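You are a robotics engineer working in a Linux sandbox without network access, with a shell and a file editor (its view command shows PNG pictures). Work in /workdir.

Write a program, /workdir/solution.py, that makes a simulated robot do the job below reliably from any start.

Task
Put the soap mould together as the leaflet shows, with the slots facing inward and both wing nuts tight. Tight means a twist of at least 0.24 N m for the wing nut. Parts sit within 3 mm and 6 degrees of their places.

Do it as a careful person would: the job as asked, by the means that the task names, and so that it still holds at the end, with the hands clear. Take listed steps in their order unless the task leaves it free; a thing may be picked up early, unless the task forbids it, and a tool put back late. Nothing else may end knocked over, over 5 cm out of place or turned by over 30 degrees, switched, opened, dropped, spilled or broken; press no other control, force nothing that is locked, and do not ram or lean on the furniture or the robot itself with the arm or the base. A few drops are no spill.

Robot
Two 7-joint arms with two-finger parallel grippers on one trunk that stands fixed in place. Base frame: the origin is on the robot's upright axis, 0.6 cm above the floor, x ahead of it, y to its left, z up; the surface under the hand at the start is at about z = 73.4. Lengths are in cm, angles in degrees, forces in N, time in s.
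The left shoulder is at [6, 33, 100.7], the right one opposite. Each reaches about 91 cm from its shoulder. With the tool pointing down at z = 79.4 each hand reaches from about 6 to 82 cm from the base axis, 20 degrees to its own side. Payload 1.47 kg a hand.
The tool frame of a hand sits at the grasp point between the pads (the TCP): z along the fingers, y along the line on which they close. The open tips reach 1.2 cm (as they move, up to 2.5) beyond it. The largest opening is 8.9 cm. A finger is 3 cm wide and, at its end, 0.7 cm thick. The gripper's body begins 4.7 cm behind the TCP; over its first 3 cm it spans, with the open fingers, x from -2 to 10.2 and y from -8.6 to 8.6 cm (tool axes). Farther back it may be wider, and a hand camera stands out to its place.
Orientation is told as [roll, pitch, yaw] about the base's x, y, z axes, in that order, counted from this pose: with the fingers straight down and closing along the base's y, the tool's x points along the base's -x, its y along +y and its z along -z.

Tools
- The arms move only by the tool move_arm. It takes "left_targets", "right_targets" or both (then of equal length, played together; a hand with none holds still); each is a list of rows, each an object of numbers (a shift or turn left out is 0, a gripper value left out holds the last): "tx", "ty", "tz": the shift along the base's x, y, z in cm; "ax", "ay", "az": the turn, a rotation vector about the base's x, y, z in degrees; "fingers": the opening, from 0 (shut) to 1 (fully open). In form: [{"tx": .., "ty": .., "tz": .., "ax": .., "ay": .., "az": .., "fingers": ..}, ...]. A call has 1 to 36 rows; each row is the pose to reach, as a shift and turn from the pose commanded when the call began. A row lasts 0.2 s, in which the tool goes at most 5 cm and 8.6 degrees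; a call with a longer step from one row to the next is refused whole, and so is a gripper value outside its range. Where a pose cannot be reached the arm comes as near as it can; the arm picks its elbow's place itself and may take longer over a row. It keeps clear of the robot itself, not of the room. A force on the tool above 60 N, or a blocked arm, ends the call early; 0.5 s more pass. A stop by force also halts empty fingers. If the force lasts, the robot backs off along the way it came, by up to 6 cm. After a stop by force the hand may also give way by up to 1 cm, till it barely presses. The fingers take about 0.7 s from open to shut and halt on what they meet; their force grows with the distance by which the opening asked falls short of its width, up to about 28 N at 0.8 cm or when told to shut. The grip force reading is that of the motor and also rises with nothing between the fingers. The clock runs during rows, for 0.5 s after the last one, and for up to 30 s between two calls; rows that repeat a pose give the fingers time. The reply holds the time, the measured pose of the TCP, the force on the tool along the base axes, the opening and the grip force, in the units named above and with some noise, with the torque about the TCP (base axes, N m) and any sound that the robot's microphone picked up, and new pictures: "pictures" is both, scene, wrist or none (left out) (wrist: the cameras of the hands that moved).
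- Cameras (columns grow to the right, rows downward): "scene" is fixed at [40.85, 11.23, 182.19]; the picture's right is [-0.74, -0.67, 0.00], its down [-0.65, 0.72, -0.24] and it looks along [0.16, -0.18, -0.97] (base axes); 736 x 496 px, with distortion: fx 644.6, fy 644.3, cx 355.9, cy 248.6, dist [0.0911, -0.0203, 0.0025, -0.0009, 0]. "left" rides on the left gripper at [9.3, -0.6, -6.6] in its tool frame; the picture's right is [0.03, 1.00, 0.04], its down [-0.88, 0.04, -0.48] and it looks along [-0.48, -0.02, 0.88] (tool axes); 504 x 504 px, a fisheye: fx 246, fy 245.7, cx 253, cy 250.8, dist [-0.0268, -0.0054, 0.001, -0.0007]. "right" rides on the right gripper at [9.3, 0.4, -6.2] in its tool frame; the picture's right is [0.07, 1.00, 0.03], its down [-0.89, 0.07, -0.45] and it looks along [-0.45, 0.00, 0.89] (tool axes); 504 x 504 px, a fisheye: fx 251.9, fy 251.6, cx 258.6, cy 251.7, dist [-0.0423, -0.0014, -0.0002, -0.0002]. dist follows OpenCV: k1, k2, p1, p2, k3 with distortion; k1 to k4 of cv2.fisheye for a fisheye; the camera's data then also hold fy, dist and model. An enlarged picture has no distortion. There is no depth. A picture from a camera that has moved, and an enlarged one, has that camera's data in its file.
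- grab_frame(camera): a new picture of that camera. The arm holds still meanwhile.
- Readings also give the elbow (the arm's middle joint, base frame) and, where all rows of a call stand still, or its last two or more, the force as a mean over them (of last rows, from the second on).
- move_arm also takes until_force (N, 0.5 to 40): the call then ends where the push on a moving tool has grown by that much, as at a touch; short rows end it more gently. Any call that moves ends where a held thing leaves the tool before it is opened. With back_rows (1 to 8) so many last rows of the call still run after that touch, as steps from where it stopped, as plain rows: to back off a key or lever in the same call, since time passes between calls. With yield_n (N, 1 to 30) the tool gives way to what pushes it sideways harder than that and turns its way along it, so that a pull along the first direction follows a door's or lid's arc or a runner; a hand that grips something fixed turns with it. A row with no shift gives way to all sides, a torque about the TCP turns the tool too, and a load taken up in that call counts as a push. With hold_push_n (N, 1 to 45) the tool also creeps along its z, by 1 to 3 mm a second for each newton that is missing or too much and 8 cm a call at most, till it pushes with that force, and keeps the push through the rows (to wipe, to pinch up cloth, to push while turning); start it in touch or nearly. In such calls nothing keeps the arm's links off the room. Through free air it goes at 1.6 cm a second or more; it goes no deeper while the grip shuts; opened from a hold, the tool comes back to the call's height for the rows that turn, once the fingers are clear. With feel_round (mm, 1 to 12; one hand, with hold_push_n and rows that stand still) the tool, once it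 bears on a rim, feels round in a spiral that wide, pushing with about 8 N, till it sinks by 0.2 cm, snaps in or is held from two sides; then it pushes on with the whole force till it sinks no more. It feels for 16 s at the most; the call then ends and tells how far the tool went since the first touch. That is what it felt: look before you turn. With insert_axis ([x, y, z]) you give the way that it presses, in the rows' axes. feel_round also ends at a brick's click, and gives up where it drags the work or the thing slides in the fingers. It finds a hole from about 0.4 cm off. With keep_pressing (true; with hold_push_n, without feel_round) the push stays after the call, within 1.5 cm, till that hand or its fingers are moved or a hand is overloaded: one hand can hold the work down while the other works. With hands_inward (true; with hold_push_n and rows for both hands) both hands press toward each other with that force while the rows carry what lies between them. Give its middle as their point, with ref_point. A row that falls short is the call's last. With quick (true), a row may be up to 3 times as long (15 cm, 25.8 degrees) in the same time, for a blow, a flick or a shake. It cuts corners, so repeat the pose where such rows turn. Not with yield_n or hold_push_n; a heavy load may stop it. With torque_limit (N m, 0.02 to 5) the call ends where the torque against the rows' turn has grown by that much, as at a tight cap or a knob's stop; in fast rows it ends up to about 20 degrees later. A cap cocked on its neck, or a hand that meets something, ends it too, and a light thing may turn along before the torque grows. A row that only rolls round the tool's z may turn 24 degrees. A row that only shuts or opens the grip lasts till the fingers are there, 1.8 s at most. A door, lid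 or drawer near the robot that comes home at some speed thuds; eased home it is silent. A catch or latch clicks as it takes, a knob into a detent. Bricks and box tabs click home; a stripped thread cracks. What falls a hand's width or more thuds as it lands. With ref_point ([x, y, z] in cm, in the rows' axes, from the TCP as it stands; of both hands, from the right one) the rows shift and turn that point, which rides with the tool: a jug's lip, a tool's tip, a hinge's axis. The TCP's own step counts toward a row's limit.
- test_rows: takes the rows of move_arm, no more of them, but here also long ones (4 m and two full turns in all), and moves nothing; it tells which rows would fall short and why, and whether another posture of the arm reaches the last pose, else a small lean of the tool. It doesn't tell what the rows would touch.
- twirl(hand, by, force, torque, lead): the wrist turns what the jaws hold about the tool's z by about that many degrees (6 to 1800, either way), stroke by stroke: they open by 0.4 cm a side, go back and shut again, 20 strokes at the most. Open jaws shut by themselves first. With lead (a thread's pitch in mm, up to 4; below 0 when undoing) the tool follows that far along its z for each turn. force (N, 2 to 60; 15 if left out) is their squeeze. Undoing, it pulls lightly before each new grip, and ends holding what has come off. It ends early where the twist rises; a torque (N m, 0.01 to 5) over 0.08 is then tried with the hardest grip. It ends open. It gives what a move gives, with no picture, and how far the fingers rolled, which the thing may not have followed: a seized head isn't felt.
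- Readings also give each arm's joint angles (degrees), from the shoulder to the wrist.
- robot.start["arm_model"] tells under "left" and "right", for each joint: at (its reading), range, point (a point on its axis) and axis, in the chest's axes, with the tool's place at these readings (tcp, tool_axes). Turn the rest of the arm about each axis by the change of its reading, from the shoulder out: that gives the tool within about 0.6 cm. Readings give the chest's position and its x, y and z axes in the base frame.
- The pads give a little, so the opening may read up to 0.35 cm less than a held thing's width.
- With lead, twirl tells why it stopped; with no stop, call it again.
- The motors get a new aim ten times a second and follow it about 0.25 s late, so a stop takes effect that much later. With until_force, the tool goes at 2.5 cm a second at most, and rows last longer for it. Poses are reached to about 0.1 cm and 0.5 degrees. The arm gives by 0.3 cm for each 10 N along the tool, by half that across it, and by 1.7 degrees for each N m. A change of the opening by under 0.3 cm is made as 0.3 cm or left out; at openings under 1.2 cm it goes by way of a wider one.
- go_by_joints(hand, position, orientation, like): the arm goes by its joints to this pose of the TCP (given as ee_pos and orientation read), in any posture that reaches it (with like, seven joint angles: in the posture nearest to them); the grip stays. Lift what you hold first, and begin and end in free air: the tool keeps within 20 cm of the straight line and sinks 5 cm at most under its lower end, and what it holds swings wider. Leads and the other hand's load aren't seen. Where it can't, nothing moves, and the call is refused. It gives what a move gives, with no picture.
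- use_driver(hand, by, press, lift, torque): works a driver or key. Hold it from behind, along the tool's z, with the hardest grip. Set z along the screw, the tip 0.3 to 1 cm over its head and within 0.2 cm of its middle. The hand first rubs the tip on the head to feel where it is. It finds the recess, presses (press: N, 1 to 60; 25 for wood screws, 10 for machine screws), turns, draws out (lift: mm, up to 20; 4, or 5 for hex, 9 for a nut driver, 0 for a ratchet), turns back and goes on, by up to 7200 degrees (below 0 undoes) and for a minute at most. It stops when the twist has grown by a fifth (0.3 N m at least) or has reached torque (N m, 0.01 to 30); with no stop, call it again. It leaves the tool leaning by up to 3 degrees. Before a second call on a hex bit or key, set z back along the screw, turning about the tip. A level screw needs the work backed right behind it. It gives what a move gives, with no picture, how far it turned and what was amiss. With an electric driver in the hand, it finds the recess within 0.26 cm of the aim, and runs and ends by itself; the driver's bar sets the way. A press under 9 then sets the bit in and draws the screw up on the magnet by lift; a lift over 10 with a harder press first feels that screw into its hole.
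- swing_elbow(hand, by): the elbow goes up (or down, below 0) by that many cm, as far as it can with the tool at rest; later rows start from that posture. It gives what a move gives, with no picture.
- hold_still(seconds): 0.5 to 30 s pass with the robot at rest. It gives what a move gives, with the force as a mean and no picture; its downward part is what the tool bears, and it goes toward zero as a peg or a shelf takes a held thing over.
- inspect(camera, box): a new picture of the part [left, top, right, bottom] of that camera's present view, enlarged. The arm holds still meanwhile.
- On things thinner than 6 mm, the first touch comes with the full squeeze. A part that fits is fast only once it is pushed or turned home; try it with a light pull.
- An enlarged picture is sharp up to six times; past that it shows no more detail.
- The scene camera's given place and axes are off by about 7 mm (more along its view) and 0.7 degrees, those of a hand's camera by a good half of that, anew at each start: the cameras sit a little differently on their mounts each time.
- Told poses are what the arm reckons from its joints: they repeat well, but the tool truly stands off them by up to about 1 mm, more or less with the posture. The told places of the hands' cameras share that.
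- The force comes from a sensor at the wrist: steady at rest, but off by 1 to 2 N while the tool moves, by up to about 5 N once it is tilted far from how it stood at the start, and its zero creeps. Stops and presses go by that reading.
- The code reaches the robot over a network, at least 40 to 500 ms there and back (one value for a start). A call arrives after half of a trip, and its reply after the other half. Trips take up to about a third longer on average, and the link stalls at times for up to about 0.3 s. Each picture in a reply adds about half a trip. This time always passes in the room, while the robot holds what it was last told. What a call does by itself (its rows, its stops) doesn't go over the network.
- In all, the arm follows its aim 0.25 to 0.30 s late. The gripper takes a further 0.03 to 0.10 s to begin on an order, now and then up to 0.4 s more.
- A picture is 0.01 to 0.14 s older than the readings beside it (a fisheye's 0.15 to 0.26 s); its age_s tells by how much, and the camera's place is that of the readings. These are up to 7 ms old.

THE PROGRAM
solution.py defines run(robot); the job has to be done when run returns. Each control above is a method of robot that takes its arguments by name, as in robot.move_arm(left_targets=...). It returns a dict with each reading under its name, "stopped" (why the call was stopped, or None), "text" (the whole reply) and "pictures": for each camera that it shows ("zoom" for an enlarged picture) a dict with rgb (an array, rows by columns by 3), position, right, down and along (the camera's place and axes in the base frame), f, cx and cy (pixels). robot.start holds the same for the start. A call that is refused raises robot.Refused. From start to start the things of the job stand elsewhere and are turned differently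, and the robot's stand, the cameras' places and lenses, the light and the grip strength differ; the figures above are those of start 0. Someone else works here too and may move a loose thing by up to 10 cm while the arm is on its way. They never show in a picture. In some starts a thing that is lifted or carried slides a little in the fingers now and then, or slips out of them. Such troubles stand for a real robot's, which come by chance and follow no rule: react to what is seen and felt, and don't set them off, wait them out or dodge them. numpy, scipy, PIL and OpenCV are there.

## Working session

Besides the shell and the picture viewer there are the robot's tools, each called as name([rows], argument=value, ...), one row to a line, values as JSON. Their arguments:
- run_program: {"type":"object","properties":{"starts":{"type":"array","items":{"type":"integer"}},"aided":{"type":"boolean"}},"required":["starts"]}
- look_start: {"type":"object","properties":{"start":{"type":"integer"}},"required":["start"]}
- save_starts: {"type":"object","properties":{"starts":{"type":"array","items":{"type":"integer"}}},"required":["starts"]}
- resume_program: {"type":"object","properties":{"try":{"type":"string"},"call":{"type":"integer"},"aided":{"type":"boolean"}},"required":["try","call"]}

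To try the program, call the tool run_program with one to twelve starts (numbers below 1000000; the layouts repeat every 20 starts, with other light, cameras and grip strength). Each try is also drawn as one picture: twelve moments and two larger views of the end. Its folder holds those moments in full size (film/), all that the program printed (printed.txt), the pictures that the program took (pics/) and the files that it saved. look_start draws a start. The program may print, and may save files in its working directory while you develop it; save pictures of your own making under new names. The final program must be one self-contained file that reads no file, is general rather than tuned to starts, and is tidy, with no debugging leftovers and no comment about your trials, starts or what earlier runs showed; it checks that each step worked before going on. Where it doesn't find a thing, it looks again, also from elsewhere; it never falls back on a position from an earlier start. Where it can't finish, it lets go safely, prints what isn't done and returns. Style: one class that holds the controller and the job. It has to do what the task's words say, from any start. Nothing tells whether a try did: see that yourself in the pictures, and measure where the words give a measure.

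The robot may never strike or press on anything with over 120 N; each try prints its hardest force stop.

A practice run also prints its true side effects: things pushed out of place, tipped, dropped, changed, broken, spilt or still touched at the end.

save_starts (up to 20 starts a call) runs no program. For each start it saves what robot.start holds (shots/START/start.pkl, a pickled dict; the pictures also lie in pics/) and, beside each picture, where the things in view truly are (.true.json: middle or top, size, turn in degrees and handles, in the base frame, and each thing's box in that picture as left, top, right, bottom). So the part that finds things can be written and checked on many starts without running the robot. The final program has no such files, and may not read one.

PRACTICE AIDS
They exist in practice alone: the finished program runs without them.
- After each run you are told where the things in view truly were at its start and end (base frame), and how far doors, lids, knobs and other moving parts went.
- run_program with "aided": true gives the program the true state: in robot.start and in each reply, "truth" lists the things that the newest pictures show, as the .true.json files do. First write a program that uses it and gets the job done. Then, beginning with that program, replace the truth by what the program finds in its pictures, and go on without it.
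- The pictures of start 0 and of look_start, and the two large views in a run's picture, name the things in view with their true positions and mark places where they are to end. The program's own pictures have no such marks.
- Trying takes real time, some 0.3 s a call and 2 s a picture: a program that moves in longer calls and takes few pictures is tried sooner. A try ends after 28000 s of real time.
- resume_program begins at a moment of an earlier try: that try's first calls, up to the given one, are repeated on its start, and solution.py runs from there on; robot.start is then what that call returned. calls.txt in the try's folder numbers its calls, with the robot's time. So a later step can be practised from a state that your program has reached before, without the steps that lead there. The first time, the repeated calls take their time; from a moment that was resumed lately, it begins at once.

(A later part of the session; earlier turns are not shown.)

```bash
cd /workdir && ls && wc -l src/* && cat build.sh && cat dev.py
```

```text
__pycache__
build.sh
collect.py
dev.py
ed.py
lg.sh
lib.py
mk.sh
mock.py
mock2.py
mont.py
old
pics
runs
shm.py
shots
sm.py
solution.py
src
start0
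sv.py
t1.py
t2.py
t3.py
tr.sh
v
x1.py
   102 src/a_geom.py
   215 src/b_shapes.py
   389 src/c_view.py
   206 src/d_arm.py
   285 src/e_motion.py
   280 src/f_find.py
   558 src/g_work.py
     2 src/z_run.py
  2037 total
#!/bin/bash
# build.sh [extra files]: dev build;  build.sh final: the clean program
cd /workdir
if [ "$1" = final ]; then cat src/[a-z]_*.py > solution.py; else cat src/[a-z]_*.py dev.py "$@" > solution.py; fi
python3 -m py_compile solution.py && date

# ======== development hooks
import pickle,time,traceback,functools
np.set_printoptions(precision=2,suppress=True,linewidth=200)
LOG=open('log.txt','w');DUMP=dict(views=[],events=[]);LEVEL=[0]
def log(*a): print('  '*LEVEL[0],*a,file=LOG,flush=True)
def eul(F): return Rotation.from_matrix(F[:3,:3]).as_euler('xyz',degrees=True)
def brief(x):
    if isinstance(x,np.ndarray): return f"<{x[:3,3]}{eul(x).round(1)}>" if x.shape==(4,4) else (str(x) if x.size<8 else '..')
    if isinstance(x,(float,np.floating)): return f"{x:.3g}"
    if isinstance(x,Record):
        d=x.__dict__
        if 'shoulder' in d: return x.name
        if 'kind' in d: return x.kind+brief(x.frame)
        if 'tones' in d: return f"v{x.n}"
        if 'shift' in d: return f'drag({x.arm.name} {brief(x.tool@pose(rotation=DOWN))} {x.shift})'
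        if 'takes' in d: return 'plan('+' ~ '.join(f"{t.arm.name} w{t.grasp.way} pt{t.grasp.point} at{brief(t.grasp.tool@pose(rotation=DOWN))}" for t in x.takes)+(f" to{brief(x.goal.frame@inverse(x.takes[-1].grasp.grip)@pose(rotation=DOWN))} seat {x.goal.seat} cost {x.cost:.2f})" if x.goal else ')')
        return '_'
    if isinstance(x,(list,tuple)): return '['+' '.join(map(brief,x[:4]))+(' ..' if len(x)>4 else '')+']'
    return str(x)
_mv=make_view
def make_view(picture,stance):
    v=_mv(picture,stance); v.n=len(DUMP['views'])
    DUMP['views'].append(dict(lens=v.lens.__dict__,told=camera_pose(picture),sid=len(DUMP['views']) if not hasattr(stance,'sid') else stance.sid,blinds=[(b.kind,b.frame) for b in stance.blinds],png=cv2.imencode('.jpg',np.asarray(picture['rgb'])[...,::-1],[cv2.IMWRITE_JPEG_QUALITY,97,cv2.IMWRITE_JPEG_SAMPLING_FACTOR,cv2.IMWRITE_JPEG_SAMPLING_FACTOR_444])[1],hand='left' if stance.mount is JOB.left.mount else 'right'))
    stance.sid=DUMP['views'][-1]['sid']; return v
def snap(): return [(t.kind,t.frame.copy(),t.scale,t.seat) for t in JOB.things]
def save_state(job):
    d={k:v for k,v in job.__dict__.items() if k not in('robot','survey')}
    d['reading']={k:v for k,v in d['reading'].items() if k not in('pictures','truth')}
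    pickle.dump(d,open(f'state_{CALLS[0]}.pkl','wb'))
def trace(name,after=None,args=True):
    f=getattr(MouldJob,name,None)
    if f is None: return
    def g(self,*a,**k):
        if args: log(f"{name}({', '.join(map(brief,a))}) t={self.reading['t']:.0f} call={CALLS[0]} cpu={time.process_time():.0f}")
        n=len(DUMP['views']);before=snap();LEVEL[0]+=1
        try: r=f(self,*a,**k)
        except Mishap as e:
            if not hasattr(e,'told'): e.told=log('MISHAP',e)
            raise
        except Exception as e:
            if not hasattr(e,'told'): e.told=log(traceback.format_exc())
            raise
        finally:
            LEVEL[0]-=1
            DUMP['events'].append(dict(name=name,views=(n,len(DUMP['views'])),before=before,after=snap(),mounts={x.name:x.mount.copy() for x in self.arms},table=self.table))
        if r is not None or after or not args: log(f"{name} -> {brief(r)}",after(self,r,*a) if after else '')
        if LEVEL[0]==0: save_state(self)
        return r
    setattr(MouldJob,name,g)
CALLS=[0];LASTFIT=[0]
_fit=fit
def fit(views,groups,*a,**k):
    r=_fit(views,groups,*a,**k);LASTFIT[0]=(f'{r:.2f}',groups[0].step);return r
_note=MouldJob.note
def note(self,reply):
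    CALLS[0]+=1
    if isinstance(reply.get('truth'),list) and reply.get('pictures'): TRUTH[:]=reply['truth']+(TRUTH if 'zoom' in reply['pictures'] else [])
    extra=[l for l in reply.get('text','').split('\n') if l and not l.startswith(('t:','left_','right_','chest','picture','Picture')) and '.png' not in l and 'joints allow' not in l and l!='taken' and 'of its own' not in l and not l.endswith('can: row 1')]
    if reply.get('stopped') or extra: log('!',CALLS[0],reply.get('stopped'),' | '.join(extra)[:300])
    return _note(self,reply)
MouldJob.note=note
_adopt=MouldJob.adopt
def adopt(self,things,found,*a):
    F=things[0].frame;r=_adopt(self,things,found,*a);d=inverse(F)@things[0].frame
    log('saw' if r else 'NOT SEEN',f"v{len(DUMP['views'])-1}",things[0].kind,len(things),f'{max([e.score for e in found]+[0]):.2f}/{len(found)}'+(f" flip {max([0]+[e.score for e in found if e.things[0].frame[:3,1]@things[0].frame[:3,1]<0]):.2f}" if things[0].kind=='board' else '')+' moved',d[:3,3],rotvec(d[:3,:3]).round(1),true_off(self,things[0]))
    return r
MouldJob.adopt=adopt
def true_off(self,thing):
    T=[t for t in TRUTH if 'centre' in t]
    if not T: return ''
    c=corners([thing]);t=min(T,key=lambda t:norm(t['centre']-middle(thing)));return f"TRUE {t['centre']-middle(thing)}"
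TRUTH=[]
_sighting=MouldJob.sighting
def sighting(self,views,things,spread,*a):
    r=_sighting(self,views,things,spread,*a)
    if spread==SEATED: d=inverse(things[0].frame)@r.things[0].frame;log('seated?',brief(views),f'{r.score:.2f}',middle(r.things[0])-middle(things[0]),rotvec(d[:3,:3]).round(1),true_off(self,things[0]))
    return r
MouldJob.sighting=sighting
_nudge=MouldJob.nudge
def nudge(self,arm,d):
    _nudge(self,arm,d);log(f'nudge {d:.0f} j7 {self.wrist(arm):.0f} twist {self.twist(arm):.3f} other {self.twist(self.other(arm)):.3f}',self.read(arm,'force'),self.read(self.other(arm),'force'))
MouldJob.nudge=nudge
_play=MouldJob.play
def play(self,arm,tools,*a,**k):
    r=_play(self,arm,tools,*a,**k)
    if not r: log('play short',brief(tools[-1]@pose(rotation=DOWN)),'at',brief(self.tool(arm)@pose(rotation=DOWN)),self.read(arm,'force'),self.read(arm,'joint angles'))
    return r
MouldJob.play=play
_look=MouldJob.look
def look(self,arm,*p):
    r=_look(self,arm,*p)
    DUMP['views'][-1]['truth']=self.reading.get('truth');DUMP['views'][-1]['tool']=self.tool(arm)
    return r
MouldJob.look=look
trace('calibrate',lambda j,r:f"table {j.table:.2f} scale {j.scale:.4f} {j.left.mount} {j.right.mount} {brief(j.base)}")
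trace('take_stock',lambda j,r:'\n'.join(brief(t) for t in j.obstacles()))
for n in ('place','pick','insert','put_down','line_up','confirm','run_down','tighten','find_again','hand_over','find_stray','reach_wings','fasten','sits_right','stand_down','drag'): trace(n)
trace('feel_base',lambda j,r:brief(j.base));trace('find_base',lambda j,r:brief(j.base)+f' {j.base.scale:.3f}');trace('choose',args=False);trace('set_fingers',args=False);trace('adjust',args=False)
trace('lower',lambda j,r,arm,tool,entry,short,*a:f"entry {entry:.2f} short {short:.2f} F {j.read(arm,'force')} off {carry(inverse(tool),j.tool(arm)[:3,3])[:2]} {rotvec(tool[:3,:3].T@j.tool(arm)[:3,:3])}",False)
def run(robot):
    global JOB
    if 'RESUME' in globals():
        JOB=MouldJob.__new__(MouldJob); JOB.__dict__.update(pickle.load(open(f'/workdir/runs/{RESUME[0]}/state_{RESUME[1]}.pkl','rb')))
        JOB.robot=robot; JOB.survey=[]; JOB.reading={**JOB.reading,**robot.start}; CALLS[0]=RESUME[1]; MouldJob.take_stock=lambda j:None
    else: JOB=MouldJob(robot)
    try:
        if 'EXPERIMENT' in globals(): EXPERIMENT(JOB)
        else: JOB.run()
    except Exception:
        log(traceback.format_exc()); print(traceback.format_exc()[-120:])
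    finally:
        DUMP['blue']={a.name:a.blue for a in JOB.arms};DUMP['final']=snap(); pickle.dump(DUMP,open('dump.pkl','wb'))
```

```bash
cd /workdir && cat src/g_work.py
```

```text
    # ------------------------------------------------------------ planning

    def seat_of(self, kind, seat):
        """Where a seat is now; a plate's or a yoke's seat follows the boards as they stand in their grooves."""
        frame = SEATS[kind][seat].copy()
        frame[:3, 3] *= self.scale
        boards = [thing for thing in self.family(self.base) if thing.kind == "board"]
        if kind in PLATES and len(boards) == 2:
            a, b = (inward(self.base, outward(board, (0, 0, BOARD_HEIGHT))) * self.scale
                    for board in sorted(boards, key=lambda board: board.seat))
            frame = pose(frame[:3, 3] + (a + b) / 2 * [1, 1, 0], turn(Z, heading(b - a) - 90))
        return self.base.frame @ frame

    def seat_goals(self, kind):
        taken = [thing.seat for thing in self.family(self.base) if thing.kind == kind]
        lean, sweep = (8, 180) if kind == "wing nut" else (50, 0)
        return [Record(frame=self.seat_of(kind, seat) @ pose(rotation=turn(Z, spin)), seat=seat, spin=spin, cost=0,
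                       hover=ENTRY[kind] + 1.3, leeway=3.2 if kind in PLATES else 0, lean=lean, sweep=sweep)
                for seat in range(len(SEATS[kind])) if seat not in taken for spin in SPINS[kind]]

    def free_spots(self, part, count):
        """Points of the bare table within easy reach, with room for the part round them."""
        clear, room = self.chart.room[::4, ::4], min(part.shape.radius, 6) + 3
        grid = np.stack(np.meshgrid(self.chart.xs, self.chart.ys, [self.table], indexing="ij"), -1)[::4, ::4, 0]
        spots, clear = grid[clear > room], clear[clear > room]
        for thing in without(self.things, part):
            clear = np.minimum(clear, norm(spots[:, None, :2] - outward(thing, thing.shape.skin[::7])[:, :2]).min(1))
        reach = np.min([np.abs(norm(spots[:, :2] - arm.shoulder[:2]) - 50) / 10
                        + max(0, norm(goal.frame[:2, 3] - arm.shoulder[:2]) - 62) / 2
                        for arm in self.arms for goal in self.seat_goals(part.kind)], axis=0)
        costs = reach + norm(spots - middle(part)) / 40 - np.minimum(clear, 14) / 4
        chosen = []
        for k in np.argsort(costs):
            if clear[k] > room and len(chosen) < count and all(norm(spots[k] - spot) > 8 for spot in chosen):
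                chosen.append(spots[k])
        return chosen

    def table_goals(self, part, tilts):
        """Goals on the bare table, with the part tilted so far from upright; a nut rights itself from a small tilt."""
        return [Record(frame=pose(spot * [1, 1, 0], turn(Z, yaw)) @ self.lying(part.kind, turn(X, tilt)).frame, seat=None,
                       rest=self.lying(part.kind, turn(X, 90 * round(tilt / 90))).frame, hover=HOVER, leeway=0.3,
                       lean=63, sweep=0, cost=(tilt / 14) ** 2 + 0.2 * rank)
                for (rank, spot), tilt, yaw in product(enumerate(self.free_spots(part, 4)), tilts, range(0, 360, 30))]

    def reachable(self, arm, *tools):
        """The strain of these tool poses; it is infinite if one is out of reach."""
        stands = [posture(arm.shoulder, tool) for tool in tools]
        return max(map(strain, stands)) if all(map(in_reach, stands)) else np.inf

    def shortfall(self, arm, tool, width, goal, obstacles):
        """How far over its goal a part has to be let go for the hand to stay clear; infinite if that is too far."""
        for short in np.arange(0, goal.leeway + 0.1, 0.3):
            if not self.blocked(arm, shifted(tool, short * Z), width + 0.7, obstacles, 0.08):
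                return short
        return np.inf

    def takes(self, part):
        """The grasps of a part that an arm can reach, cheapest first."""
        takes = [Record(arm=arm, grasp=grasp, free=None, cost=grasp.cost + 0.1 * (arm.side * middle(part)[1] < 0)
                        + self.reachable(arm, grasp.tool, backed(grasp.tool, grasp, HOVER)))
                 for grasp, arm in product(grasps(part, self.table), self.arms)]
        return sorted((take for take in takes if take.cost < np.inf), key=lambda take: take.cost)

    def can_take(self, take, part):
        """Whether the hand has room for a grasp."""
        if take.free is None:
            grasp = take.grasp
            take.free = not (any(self.blocked(take.arm, backed(grasp.tool, grasp, rise), grasp.opening,
                                              self.obstacles(part), margin) for rise, margin in ((0, 0.2), (HOVER, 0.5)))
                             or any(touches(limb, part, 0.6) for limb in gripper(grasp.tool, grasp.width)[2:]))
        return take.free

    def delivery(self, take, goal, part):
        """The cost of bringing a part to a goal with a grasp; infinite if that can't be done."""
        tool = goal.frame @ inverse(take.grasp.grip)
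        rolled = [tool @ pose(rotation=turn(Z, each)) for each in range(0, goal.sweep + 1, 20)]
        cost = self.reachable(take.arm, shifted(tool, goal.hover * Z), *rolled)
        if cost < np.inf:
            cost += 0.4 * self.shortfall(take.arm, tool, take.grasp.width, goal, self.obstacles(part))
        return cost

    def can_carry(self, take, part, frame):
        """Whether there is a way for the part from where it is taken to a pose."""
        grasp = take.grasp
        return self.route(take.arm, backed(grasp.tool, grasp, HOVER), frame @ inverse(grasp.grip), grasp.width,
                          self.obstacles(part), moved(part, grasp.grip)) is not None

    def plan(self, part, goals):
        """The cheapest way for one hand to take the part and put it on one of the goals, or None."""
        options, frames = [], np.reshape([goal.frame for goal in goals], (-1, 4, 4))
        for take in self.takes(part) if goals else []:
            tools = frames @ inverse(take.grasp.grip)
            leans = np.degrees(np.arccos(np.clip(-tools[:, 2, 2], -1, 1)))
            turned = np.abs(wrapped(heading(tools[:, :3, 1]) - heading(take.grasp.tool[:3, 1])))
            costs = take.cost + (leans / 35) ** 2 + turned / 500
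            options += [(costs[k] + goal.cost, take, goal) for k, goal in enumerate(goals) if leans[k] < goal.lean]
        plans = []
        for cost, take, goal in sorted(options, key=lambda option: option[0]):
            if len(plans) > 5 or any(plan.cost < cost - 0.3 for plan in plans):
                break
            cost += self.delivery(take, goal, part) if self.can_take(take, part) else np.inf
            if cost < np.inf:
                plans.append(Record(takes=[take], goal=goal, cost=cost))
        return next((plan for plan in sorted(plans, key=lambda plan: plan.cost)
                     if self.can_carry(plan.takes[0], part, shifted(plan.goal.frame, plan.goal.hover * Z))), None)

    def meeting(self, first, second, part):
        """A pose of the part at which it can pass from the first hand's grasp to the second's, or None."""
        def stations(frame):
            tools = [frame @ inverse(take.grasp.grip) for take in (first, second)]
            return [(take, tool, backed(tool, take.grasp, distance))
                    for take, tool, distance in zip((first, second), tools, (RETREAT, HOVER))]

        options = [(sum(self.reachable(take.arm, tool, back) + (angle(tool[:3, 2], -Z) / 50) ** 2
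                        for take, tool, back in stations(frame)), frame)
                   for frame in meetings(first.grasp.grip, second.grasp.grip, first.arm.side, self.table)]
        for cost, frame in sorted(options, key=lambda option: option[0])[:4]:
            others = [limbs(take.arm.shoulder, tool, take.grasp.opening) for take, tool, _ in stations(frame)[::-1]]
            obstacles = self.obstacles(part) + [moved(part, frame)]
            if cost < np.inf and self.can_carry(first, part, frame) and all(
                    self.route(take.arm, self.parking(take.arm), back, FULL_OPENING, obstacles + other)
                    for (take, _, back), other in zip(stations(frame), others)):
                return frame
        return None

    def plan_handover(self, part):
        """The cheapest way to a seat on which one hand takes the part and passes it to the other, or None."""
        firsts = list(islice((take for take in self.takes(part) if self.can_take(take, part)), 30))
        if not firsts or part.kind == "wing nut":
            return None
        seconds = [(take.cost + self.delivery(take, goal, part), take, goal) for goal in self.seat_goals(part.kind)
                   for arm in self.arms for take in islice((take for take in self.takes(moved(part, goal.frame))
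                                                            if take.arm is arm and take.grasp.way == 0), 30)]
        pairs = sorted(((first.cost + cost, first, second, goal) for first, (cost, second, goal) in product(firsts, seconds)
                        if cost < np.inf and first.arm is not second.arm), key=lambda pair: pair[0])
        for cost, first, second, goal in islice((pair for pair in pairs if go_together(pair[1].grasp, pair[2].grasp)), 40):
            frame = self.meeting(first, second, part)
            if frame is not None:
                return Record(takes=[first, second], meeting=frame, goal=goal, cost=cost)
        return None

    def plan_drag(self, part):
        """The shortest way to draw a part out of a tight place to where it can be taken, or None."""
        axis = max(part.frame[:3, :2].T, key=lambda axis: norm(axis[:2]))
        with self.missing([part]):
            for distance, yaw in product((3, 6, 10, 15, 22), range(0, 360, 30)):
                shift = distance * turn(Z, heading(axis) + yaw) @ X
                way = [moved(part, frame) for frame in line(part.frame, shifted(part.frame, shift), 1.0)]
                if self.on_table(middle(way[-1])) > 7 and all(self.has_room([each], 0.4) for each in way[1:]):
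                    plan = self.plan_press(part, shift)
                    if plan and all(any(planner(end) for planner in self.planners()) for end in way[-2:]):
                        return plan
        return None

    def plan_press(self, part, shift):
        """An arm and a pose with which the shut fingers can bear on a part all along a shift, or None."""
        lead = ((corners([part]) - middle(part)) @ unit(shift)).max() * unit(shift)
        leans = [np.zeros(3)] + [turn(Z, heading(shift) + yaw) @ (20 * X) for yaw in range(0, 360, 90)]
        for lean, share, yaw, arm in product(leans, (0.2, 0.6), range(0, 360, 45), self.nearest_first(middle(part))):
            column = middle(part) + share * lead + np.arange(8, -8, -0.1)[:, None] * Z
            for top in column[depth(part.shape, inward(part, column)) > -0.4][:1]:
                tool = pointing(top, heading(shift) + yaw, lean) @ pose(-tip_of(0) * Z)
                tools = [shifted(tool, HOVER * Z), tool] + line(tool, shifted(tool, shift), 1.5)
                if (abs(tool[2, 0]) < 0.1 and self.reachable(arm, tools[0], tools[-1]) < 2
                        and not any(self.blocked(arm, each, 0, self.obstacles(), 0.2) for each in tools)):
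                    return Record(takes=[], arm=arm, tool=tool, shift=shift)
        return None

    def plan_relaying(self, part):
        """A way to lay a nut down where, and turned so that, it can be stood up; or None."""
        def handy(nut):
            return any(take.cost < 2 and angle(take.grasp.grip[:3, 2], -Z) < 55 and self.can_take(take, nut)
                       for take in self.takes(nut))

        with self.missing([part]):
            goals = self.table_goals(part, both(90) if part.kind == "wing nut" else ())
            return self.plan(part, [goal for goal in goals if handy(moved(part, goal.frame))])

    def planners(self):
        """The ways to get a loose part nearer to a seat, the most direct first."""
        return [lambda part: self.plan(part, self.seat_goals(part.kind)),
                lambda part: self.plan(part, self.table_goals(part, STANDING_TILTS.get(part.kind, (0,)))),
                self.plan_handover, self.plan_relaying]

    def choose(self, kind):
        """A loose part and a plan for it; one that has strayed from its rack comes first."""
        loose = sorted((part for part in self.parts(kind) if part.seat is None), key=lambda part: middle(part)[0])
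        for racked, planner, part in product((False, True), self.planners() + [self.plan_drag], loose):
            plan = racked == bool(part.carrier) and planner(part)
            if plan:
                return part, plan
        raise RuntimeError(f"no {kind} can be taken")

    # ------------------------------------------------------------ taking and putting down

    def grasp(self, arm, part, grasp, tool):
        """Closes the fingers on a part, coming from a little way back."""
        self.slide(arm, backed(tool, grasp, HOVER - 1))
        width = self.set_fingers(arm, 0) if self.slide(arm, tool, 0.4, until_force=6) else 0
        if not max(0.5 * grasp.width, grasp.width - 0.45) < width < grasp.width + 0.25:
            self.set_fingers(arm, grasp.opening)
            self.slide(arm, backed(tool, grasp, HOVER), 0.5)
            raise Mishap("the fingers missed it")
        arm.load, arm.grip, arm.width = part, pinched(part, grasp, self.tool(arm)), width
        part.carrier = part.seat = None

    def pick(self, part, take):
        """Takes the part and lifts it, unless a close look finds it somewhere else."""
        arm, grasp, planned = take.arm, take.grasp, part.frame
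        expect(self.go(arm, backed(grasp.tool, grasp, HOVER), grasp.opening), "the hand did not get to it")
        expect(self.confirm(arm, part, outward(part, grasp.point)), "it is not where it was")
        tool = part.frame @ inverse(planned) @ grasp.tool
        distance, degrees = gap(tool, grasp.tool)
        if distance > 1 or degrees > 10:
            return False
        self.grasp(arm, part, grasp, tool)
        self.slide(arm, backed(tool, grasp, HOVER), 0.5)
        return True

    def let_go(self, arm, play, away):
        arm.load = None
        self.set_fingers(arm, arm.width + play)
        self.slide(arm, shifted(arm.aim, away), 1.0)

    def see_load(self, arm, views):
        """Corrects the pose of the part in the hand, which may have slid and turned between the pads."""
        part, pads = arm.load, self.tool(arm) @ pose(1.5 * Z)
        frames = [part.frame] + [part.frame @ pose(rotation=turn(Z, 180))] * (part.kind == "board")
        slid = [pads @ pose((x, 0, z), turn(Y, tilt)) @ inverse(pads) @ part.frame
                for (x, z), tilt in product(((0, 0), (0, 1), (-1, 0.5), (1, 0.5)), (0, -8, 8, -22, 22))]
        with self.missing([part]):
            found = [self.sighting(views, [moved(part, frame)], GRIPPED, doubt, pads)
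                     for frame, doubt in product(frames, (0.15, 0.5))]
            if not any(each.score > CERTAIN for each in found):
                found += [self.sighting(views, [moved(part, frame)], GRIPPED, 0.4, pads) for frame in slid]
< truncated lines 236-255 >
...   part, tool = arm.load, goal.frame @ inverse(arm.grip)
        expect(self.go(arm, shifted(tool, HOVER * Z)), "there is no way to put it down")
        self.lower(arm, tool, 0, -0.2)
        self.let_go(arm, 1.7, HOVER * Z)
        part.rest = goal.rest
        self.level([part])

    def drag(self, part, plan):
        """Presses the shut fingers on a part and draws it over the table."""
        arm = plan.arm
        expect(self.go(arm, shifted(plan.tool, HOVER * Z), 0), "the hand did not get to it")
        touched = not self.slide(arm, shifted(plan.tool, -0.8 * Z), 0.22, until_force=3)
        if touched:
            self.play(arm, [arm.aim] * 3 + line(arm.aim, shifted(arm.aim, plan.shift), 0.8), hold_push_n=6)
            arm.aim, arm.trust, part.frame = self.tool(arm), 1, shifted(part.frame, plan.shift)
        self.slide(arm, shifted(arm.aim, HOVER * Z), 1.0)
        self.find_again(part)

    def set_aside(self, arm):
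        """Lowers what the hand holds, however it sits there, onto the bare table and lets go of it."""
        while arm.load:
            with suppress(Mishap):
                height = arm.aim[2, 3] - corners([arm.load] + self.body(arm))[:, 2].min()
                for spot, spin in product(self.free_spots(arm.load, 12), (0, 60, -60, 120, -120, 180)):
                    tool = pose(spot + (height + 6) * Z, turn(Z, spin) @ arm.aim[:3, :3])
                    if self.reachable(arm, tool) < 1 and self.go(arm, tool):
                        break
                self.slide(arm, shifted(arm.aim, (self.table + height - 1 - arm.aim[2, 3]) * Z), 0.25, until_force=4)
                self.let_go(arm, 2.5, 8 * Z)

    # ------------------------------------------------------------ fitting parts

    def see_mould(self, arm, part, *patches):
        """Corrects the mould's pose and returns views of a part over it, by this hand and by the idle one."""
        views, family = self.look(arm, None, *patches), self.family(self.base)
        if not self.recognise(views, family, 11):
            return None
        if part.kind in PLATES:
            fit(views, [group([thing], SLOTTED, thing.frame) for thing in family if thing.kind == "board"],
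                self.obstacles(), 0.08)
        if self.other(arm).parked:
            around = np.vstack([patches[0] + offset for offset in product(both(2), both(2), (0, -5))])
            aside = self.look(self.other(arm), around)
            slack = [(aside[0].stance.slack, 3 * STANCE_SPREAD)]
            if fit(aside, [group(family, FIXED)], self.obstacles(), 0.3, slack) > SURE - 0.1:
                views += aside
        return views

    def seated_tool(self, arm, goal):
        """The tool's pose when the part in the hand is on its seat."""
        return self.seat_of(arm.load.kind, goal.seat) @ pose(rotation=turn(Z, goal.spin)) @ inverse(arm.grip)

    def line_up(self, arm, goal):
        """Brings the part in the hand right over its seat, by sight."""
        part = arm.load
        for _ in range(6):
            hover = shifted(self.seated_tool(arm, goal), goal.hover * self.base.frame[:3, 2])
            distance, degrees = gap(hover, self.tool(arm))
            (self.slide if distance < 1.5 and degrees < 8 else self.go)(arm, hover)
            points = self.near(part, carry(self.tool(arm), 2 * Z), 9)
            foot = points[points[:, 2] < points[:, 2].min() + 0.5]
            under = np.vstack([foot + offset for offset in product(both(1), both(1), (0, -2))])
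            views = self.see_mould(arm, part, points, under)
            if not views:
                self.find_again(self.base)
                continue
            self.see_load(arm, views)
            foot = part.shape.box[::2]
            off = inward(moved(part, self.seated_tool(arm, goal) @ arm.grip), outward(part, foot)) - foot
            if np.abs(off[:, :2]).max() < 0.3:
                return
        raise Mishap("it does not line up with its seat")

    def height_over(self, arm, tool):
        return (self.tool(arm)[:3, 3] - tool[:3, 3]) @ self.base.frame[:3, 2]

    def lower(self, arm, tool, entry, short, force=5):
        """Lowers the hand to so far short of a pose, or till something bears it; slowly at the entry and the end."""
        heights = [self.height_over(arm, tool)]
        while heights[-1] > short:
            gently = abs(heights[-1] - entry - 0.1) < 0.55 or heights[-1] < short + 0.7
            heights.append(max(short, heights[-1] - (0.1 if gently else 0.35)))
        tools = [shifted(tool, height * self.base.frame[:3, 2]) for height in heights + [short]]
        self.play(arm, line(arm.aim, tools[0]) + tools[1:], until_force=force)
        return self.height_over(arm, tool)

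    def insert(self, arm, goal):
        """Carries the part in the hand to its seat and lowers it in."""
        part = arm.load
        entry = ENTRY[part.kind] * self.scale
        for attempt in range(4):
            self.line_up(arm, goal)
            tool = self.seated_tool(arm, goal)
            short = min(self.shortfall(arm, tool, arm.width, goal, self.obstacles(part)), goal.leeway) or -0.2
            enough = max(short, 0) + DEEP_ENOUGH[part.kind]
            height = self.lower(arm, tool, entry, short)
            if abs(height - entry) < 0.3 and attempt:
                self.play(arm, [arm.aim] * 3, hold_push_n=5, feel_round=4)
                arm.aim, height = self.tool(arm), self.height_over(arm, tool)
                tool = shifted(arm.aim, -height * Z)
            if enough < height < entry - 0.25:
                height = self.lower(arm, tool, entry, short, 10)
            if height < enough:
                return
            self.slide(arm, shifted(tool, goal.hover * Z), 1.0)
        raise Mishap("it does not go into its seat")

    def note_seated(self, part, goal):
        """Counts a part as fitted; a nut stays as high and as turned as it is, till it is run down."""
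        frame = self.seat_of(part.kind, goal.seat) @ pose(rotation=turn(Z, goal.spin))
        if part.kind == "wing nut":
            offset = inverse(frame) @ part.frame
            frame = frame @ pose(offset[2, 3] * Z, footprint(offset)[:3, :3])
        part.carrier, part.seat, part.home = self.base, goal.seat, inverse(self.base.frame) @ frame
        self.level(self.family(self.base))

    def sits_right(self, arm, part):
        """Looks whether a part that was let go is where it belongs."""
        views = self.see_mould(arm, part, self.near(part, carry(self.tool(arm), 6 * Z), 9))
        if not views:
            return False
        with self.missing([part]):
            seen = self.sighting(views, [part], SEATED, 0.2)
        return seen.score > SURE and norm(middle(seen.things[0]) - middle(part)) < 0.3

    def fit_part(self, arm, goal):
        """Puts the part in the hand on a seat, and presses it home if it sticks on the way."""
        part = arm.load
        self.insert(arm, goal)
        tool = self.seated_tool(arm, goal)
        if part.kind == "wing nut":
            self.roll(arm, min(179, 150 - self.wrist(arm)), hold_push_n=3, torque_limit=0.15)
            arm.aim, arm.trust = self.tool(arm), 1
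        self.let_go(arm, 0.8, HOVER * Z)
        self.note_seated(part, goal)
        if self.sits_right(arm, part):
            return
        if part.kind in PLATES:
            above = arm.aim
            self.set_fingers(arm, 0)
            self.slide(arm, tool, 0.2, until_force=8)
            self.slide(arm, above)
        if not self.sits_right(arm, part):
            part.carrier = part.seat = None
            raise Mishap("it does not sit right")

    def note_if_seated(self, part):
        """Counts a part as fitted if it has been found on a free seat."""
        nearest, straightest = (0.9, 16) if part.kind == "wing nut" else (0.35, 5)
        for goal in self.seat_goals(part.kind):
            distance, degrees = gap(goal.frame, part.frame)
            if distance < nearest and degrees < straightest:
                self.note_seated(part, goal)

    def carry_out(self, part, plan):
        if not plan.takes:
            self.drag(part, plan)
        elif self.pick(part, plan.takes[0]):
            if len(plan.takes) > 1:
                self.hand_over(part, plan)
            (self.put_down if plan.goal.seat is None else self.fit_part)(plan.takes[-1].arm, plan.goal)

    def place(self, kind):
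        """Gets one more part of this kind onto a seat."""
        for _ in range(14):
            part, plan = self.choose(kind)
            try:
                self.carry_out(part, plan)
            except Mishap as mishap:
                print(f"{kind}: {mishap}")
                for arm in self.arms:
                    self.set_aside(arm)
                self.find_again(part)
                self.note_if_seated(part)
            if part.seat is not None:
                return
        raise RuntimeError(f"a {kind} could not be fitted")

    # ------------------------------------------------------------ the nuts

    def wrist(self, arm):
        """The last joint's angle, counted clockwise."""
        return -arm.side * self.read(arm, "joint angles")[6]

    def twist(self, arm):
        """The torque with which the work resists a clockwise roll."""
        return -self.read(arm, "torque") @ self.tool(arm)[:3, 2]

    def fork_point(self, nut):
        return carry(nut.frame, (FORK_HEIGHT * self.scale + tip_of(FORK_OPENING)) * Z)

    def reach_wings(self, arm, nut):
        """Comes down on a nut, by sight, with the fingers either side of its wings."""
        def astride():
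            tools = [pointing(self.fork_point(nut), heading(nut.frame[:3, 0]) + half) for half in (0, 180)]
            return min(tools, key=lambda tool: abs(posture(arm.shoulder, tool).roll) + gap(tool, arm.aim)[1] / 4)

        for _ in range(3):
            if self.travel(arm, shifted(astride(), HOVER * Z), CLEAR_OF_WINGS):
                views = self.look(arm, None, self.square(middle(nut), 4) + (nut.frame[2, 3] - self.table) * Z)
                if not self.recognise(views, self.family(self.base), 11):
                    self.find_again(self.base)
                    continue
                self.score(views, [nut], SPINNING, 0.3)
                nut.frame[2, 3] = self.table + nut.home[2, 3]
                tool = astride()
                if gap(shifted(tool, HOVER * Z), arm.aim)[0] < 1.5:
                    self.slide(arm, shifted(tool, 1.5 * Z), opening=2.4)
                    if self.slide(arm, tool, 0.2, until_force=5):
                        return
        raise RuntimeError("a hand cannot get at a nut's wings")

    def fork(self, arm, nut, back):
        """Opens the fingers, rolls back and sets them loosely either side of the nut's wings."""
        self.set_fingers(arm, CLEAR_OF_WINGS)
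        self.roll(arm, -back)
        tool = pose(self.fork_point(nut), arm.aim[:3, :3])
        if gap(tool, arm.aim)[0] > 0.12:
            self.slide(arm, tool)
        if self.set_fingers(arm, FORK_OPENING) > FORK_OPENING + 0.6:
            raise RuntimeError("the fingers missed a nut's wings")

    def hold_mould(self, arm, nut):
        """Keeps the mould from turning by gripping a nut's wings, with the camera away from the other hand."""
        if angle(arm.aim[:3, 0], (middle(self.base) - middle(nut)) * [1, 1, 0]) < 45 and abs(self.wrist(arm)) > 15:
            self.fork(arm, nut, HALF_TURN * np.sign(self.wrist(arm)))
        self.set_fingers(arm, 0)

    def run_down(self, arm, nut):
        """Spins a nut, half a turn at a time, till it bears on the yoke."""
        lowest = self.table + SEATS["wing nut"][nut.seat][2, 3] * self.scale
        self.set_fingers(arm, FORK_OPENING)
        for _ in range(26):
            if self.wrist(arm) > 60:
                self.fork(arm, nut, HALF_TURN)
            start = self.wrist(arm)
            self.roll(arm, min(HALF_TURN, 100 - start), torque_limit=SEATED_TWIST)
            nut.frame[2, 3] = max(lowest, nut.frame[2, 3] - PITCH * (self.wrist(arm) - start) / 360)
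            if "torque" in (self.reading["stopped"] or ""):
                return
        raise RuntimeError("a nut does not run down its thread")

    def nudge(self, arm, degrees):
        """Rolls the tool slowly and rests, so that the twist can be read."""
        step = pose(rotation=turn(Z, degrees / 2))
        self.play(arm, [arm.aim @ step] + [arm.aim @ step @ step] * 4)

    def tighten(self, arm, nut):
        """Grips the wings and turns in small steps; tells whether the full twist was reached."""
        self.fork(arm, nut, HALF_TURN if self.wrist(arm) > 40 else 10)
        self.settle(arm)
        zero, twist, start = self.twist(arm), 0, self.wrist(arm)
        self.set_fingers(arm, 0)
        while twist < FINAL_TWIST and self.wrist(arm) < start + 110:
            self.nudge(arm, np.clip((FINAL_TWIST - twist) / 0.01, 3, 12))
            twist = self.twist(arm) - zero
        for _ in range(8):
            if self.twist(arm) - zero > 0.08:
                self.nudge(arm, -1.5)
        return twist >= FINAL_TWIST

    def fasten(self):
        """Tightens each nut with the hand on its side, while the other hand holds the mould."""
        pairs = list(zip(self.arms, sorted(self.parts("wing nut"), key=lambda nut: -middle(nut)[1])))
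        for arm in self.arms:
            self.park(arm)
        for arm, nut in pairs:
            self.reach_wings(arm, nut)
        for working, holding in (pairs, pairs[::-1]):
            self.hold_mould(*holding)
            for _ in range(6):
                self.run_down(*working)
                if self.tighten(*working):
                    self.tight += 1
                    break

    # ------------------------------------------------------------ the whole job

    def stand_down(self):
        """Puts down what the hands hold and takes them away from the work."""
        for arm in self.arms:
            if not arm.load and not arm.parked:
                self.set_fingers(arm, max(2, self.opening(arm)))
                self.slide(arm, drawn_in(arm.shoulder, shifted(arm.aim, HOVER * Z)), 1.0)
        for arm in self.arms:
            self.set_aside(arm)
            self.park(arm)

    def run(self):
        try:
            self.take_stock()
            for kind in SEATS:
                while self.seat_goals(kind):
                    self.place(kind)
            self.fasten()
        except (RuntimeError, self.robot.Refused) as trouble:
            print(f"Stopped: {trouble}")
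        with suppress(RuntimeError, self.robot.Refused):
            self.stand_down()
        left = {f"{kind} to fit": len(SEATS[kind]) - sum(part.seat is not None for part in self.parts(kind)) for kind in SEATS}
        left = [f"{count} x {what}" for what, count in {**left, "wing nut to tighten": 2 - self.tight}.items() if count]
        print("Not done: " + ", ".join(left) if left else "The mould is put together and both wing nuts are tight.")
```

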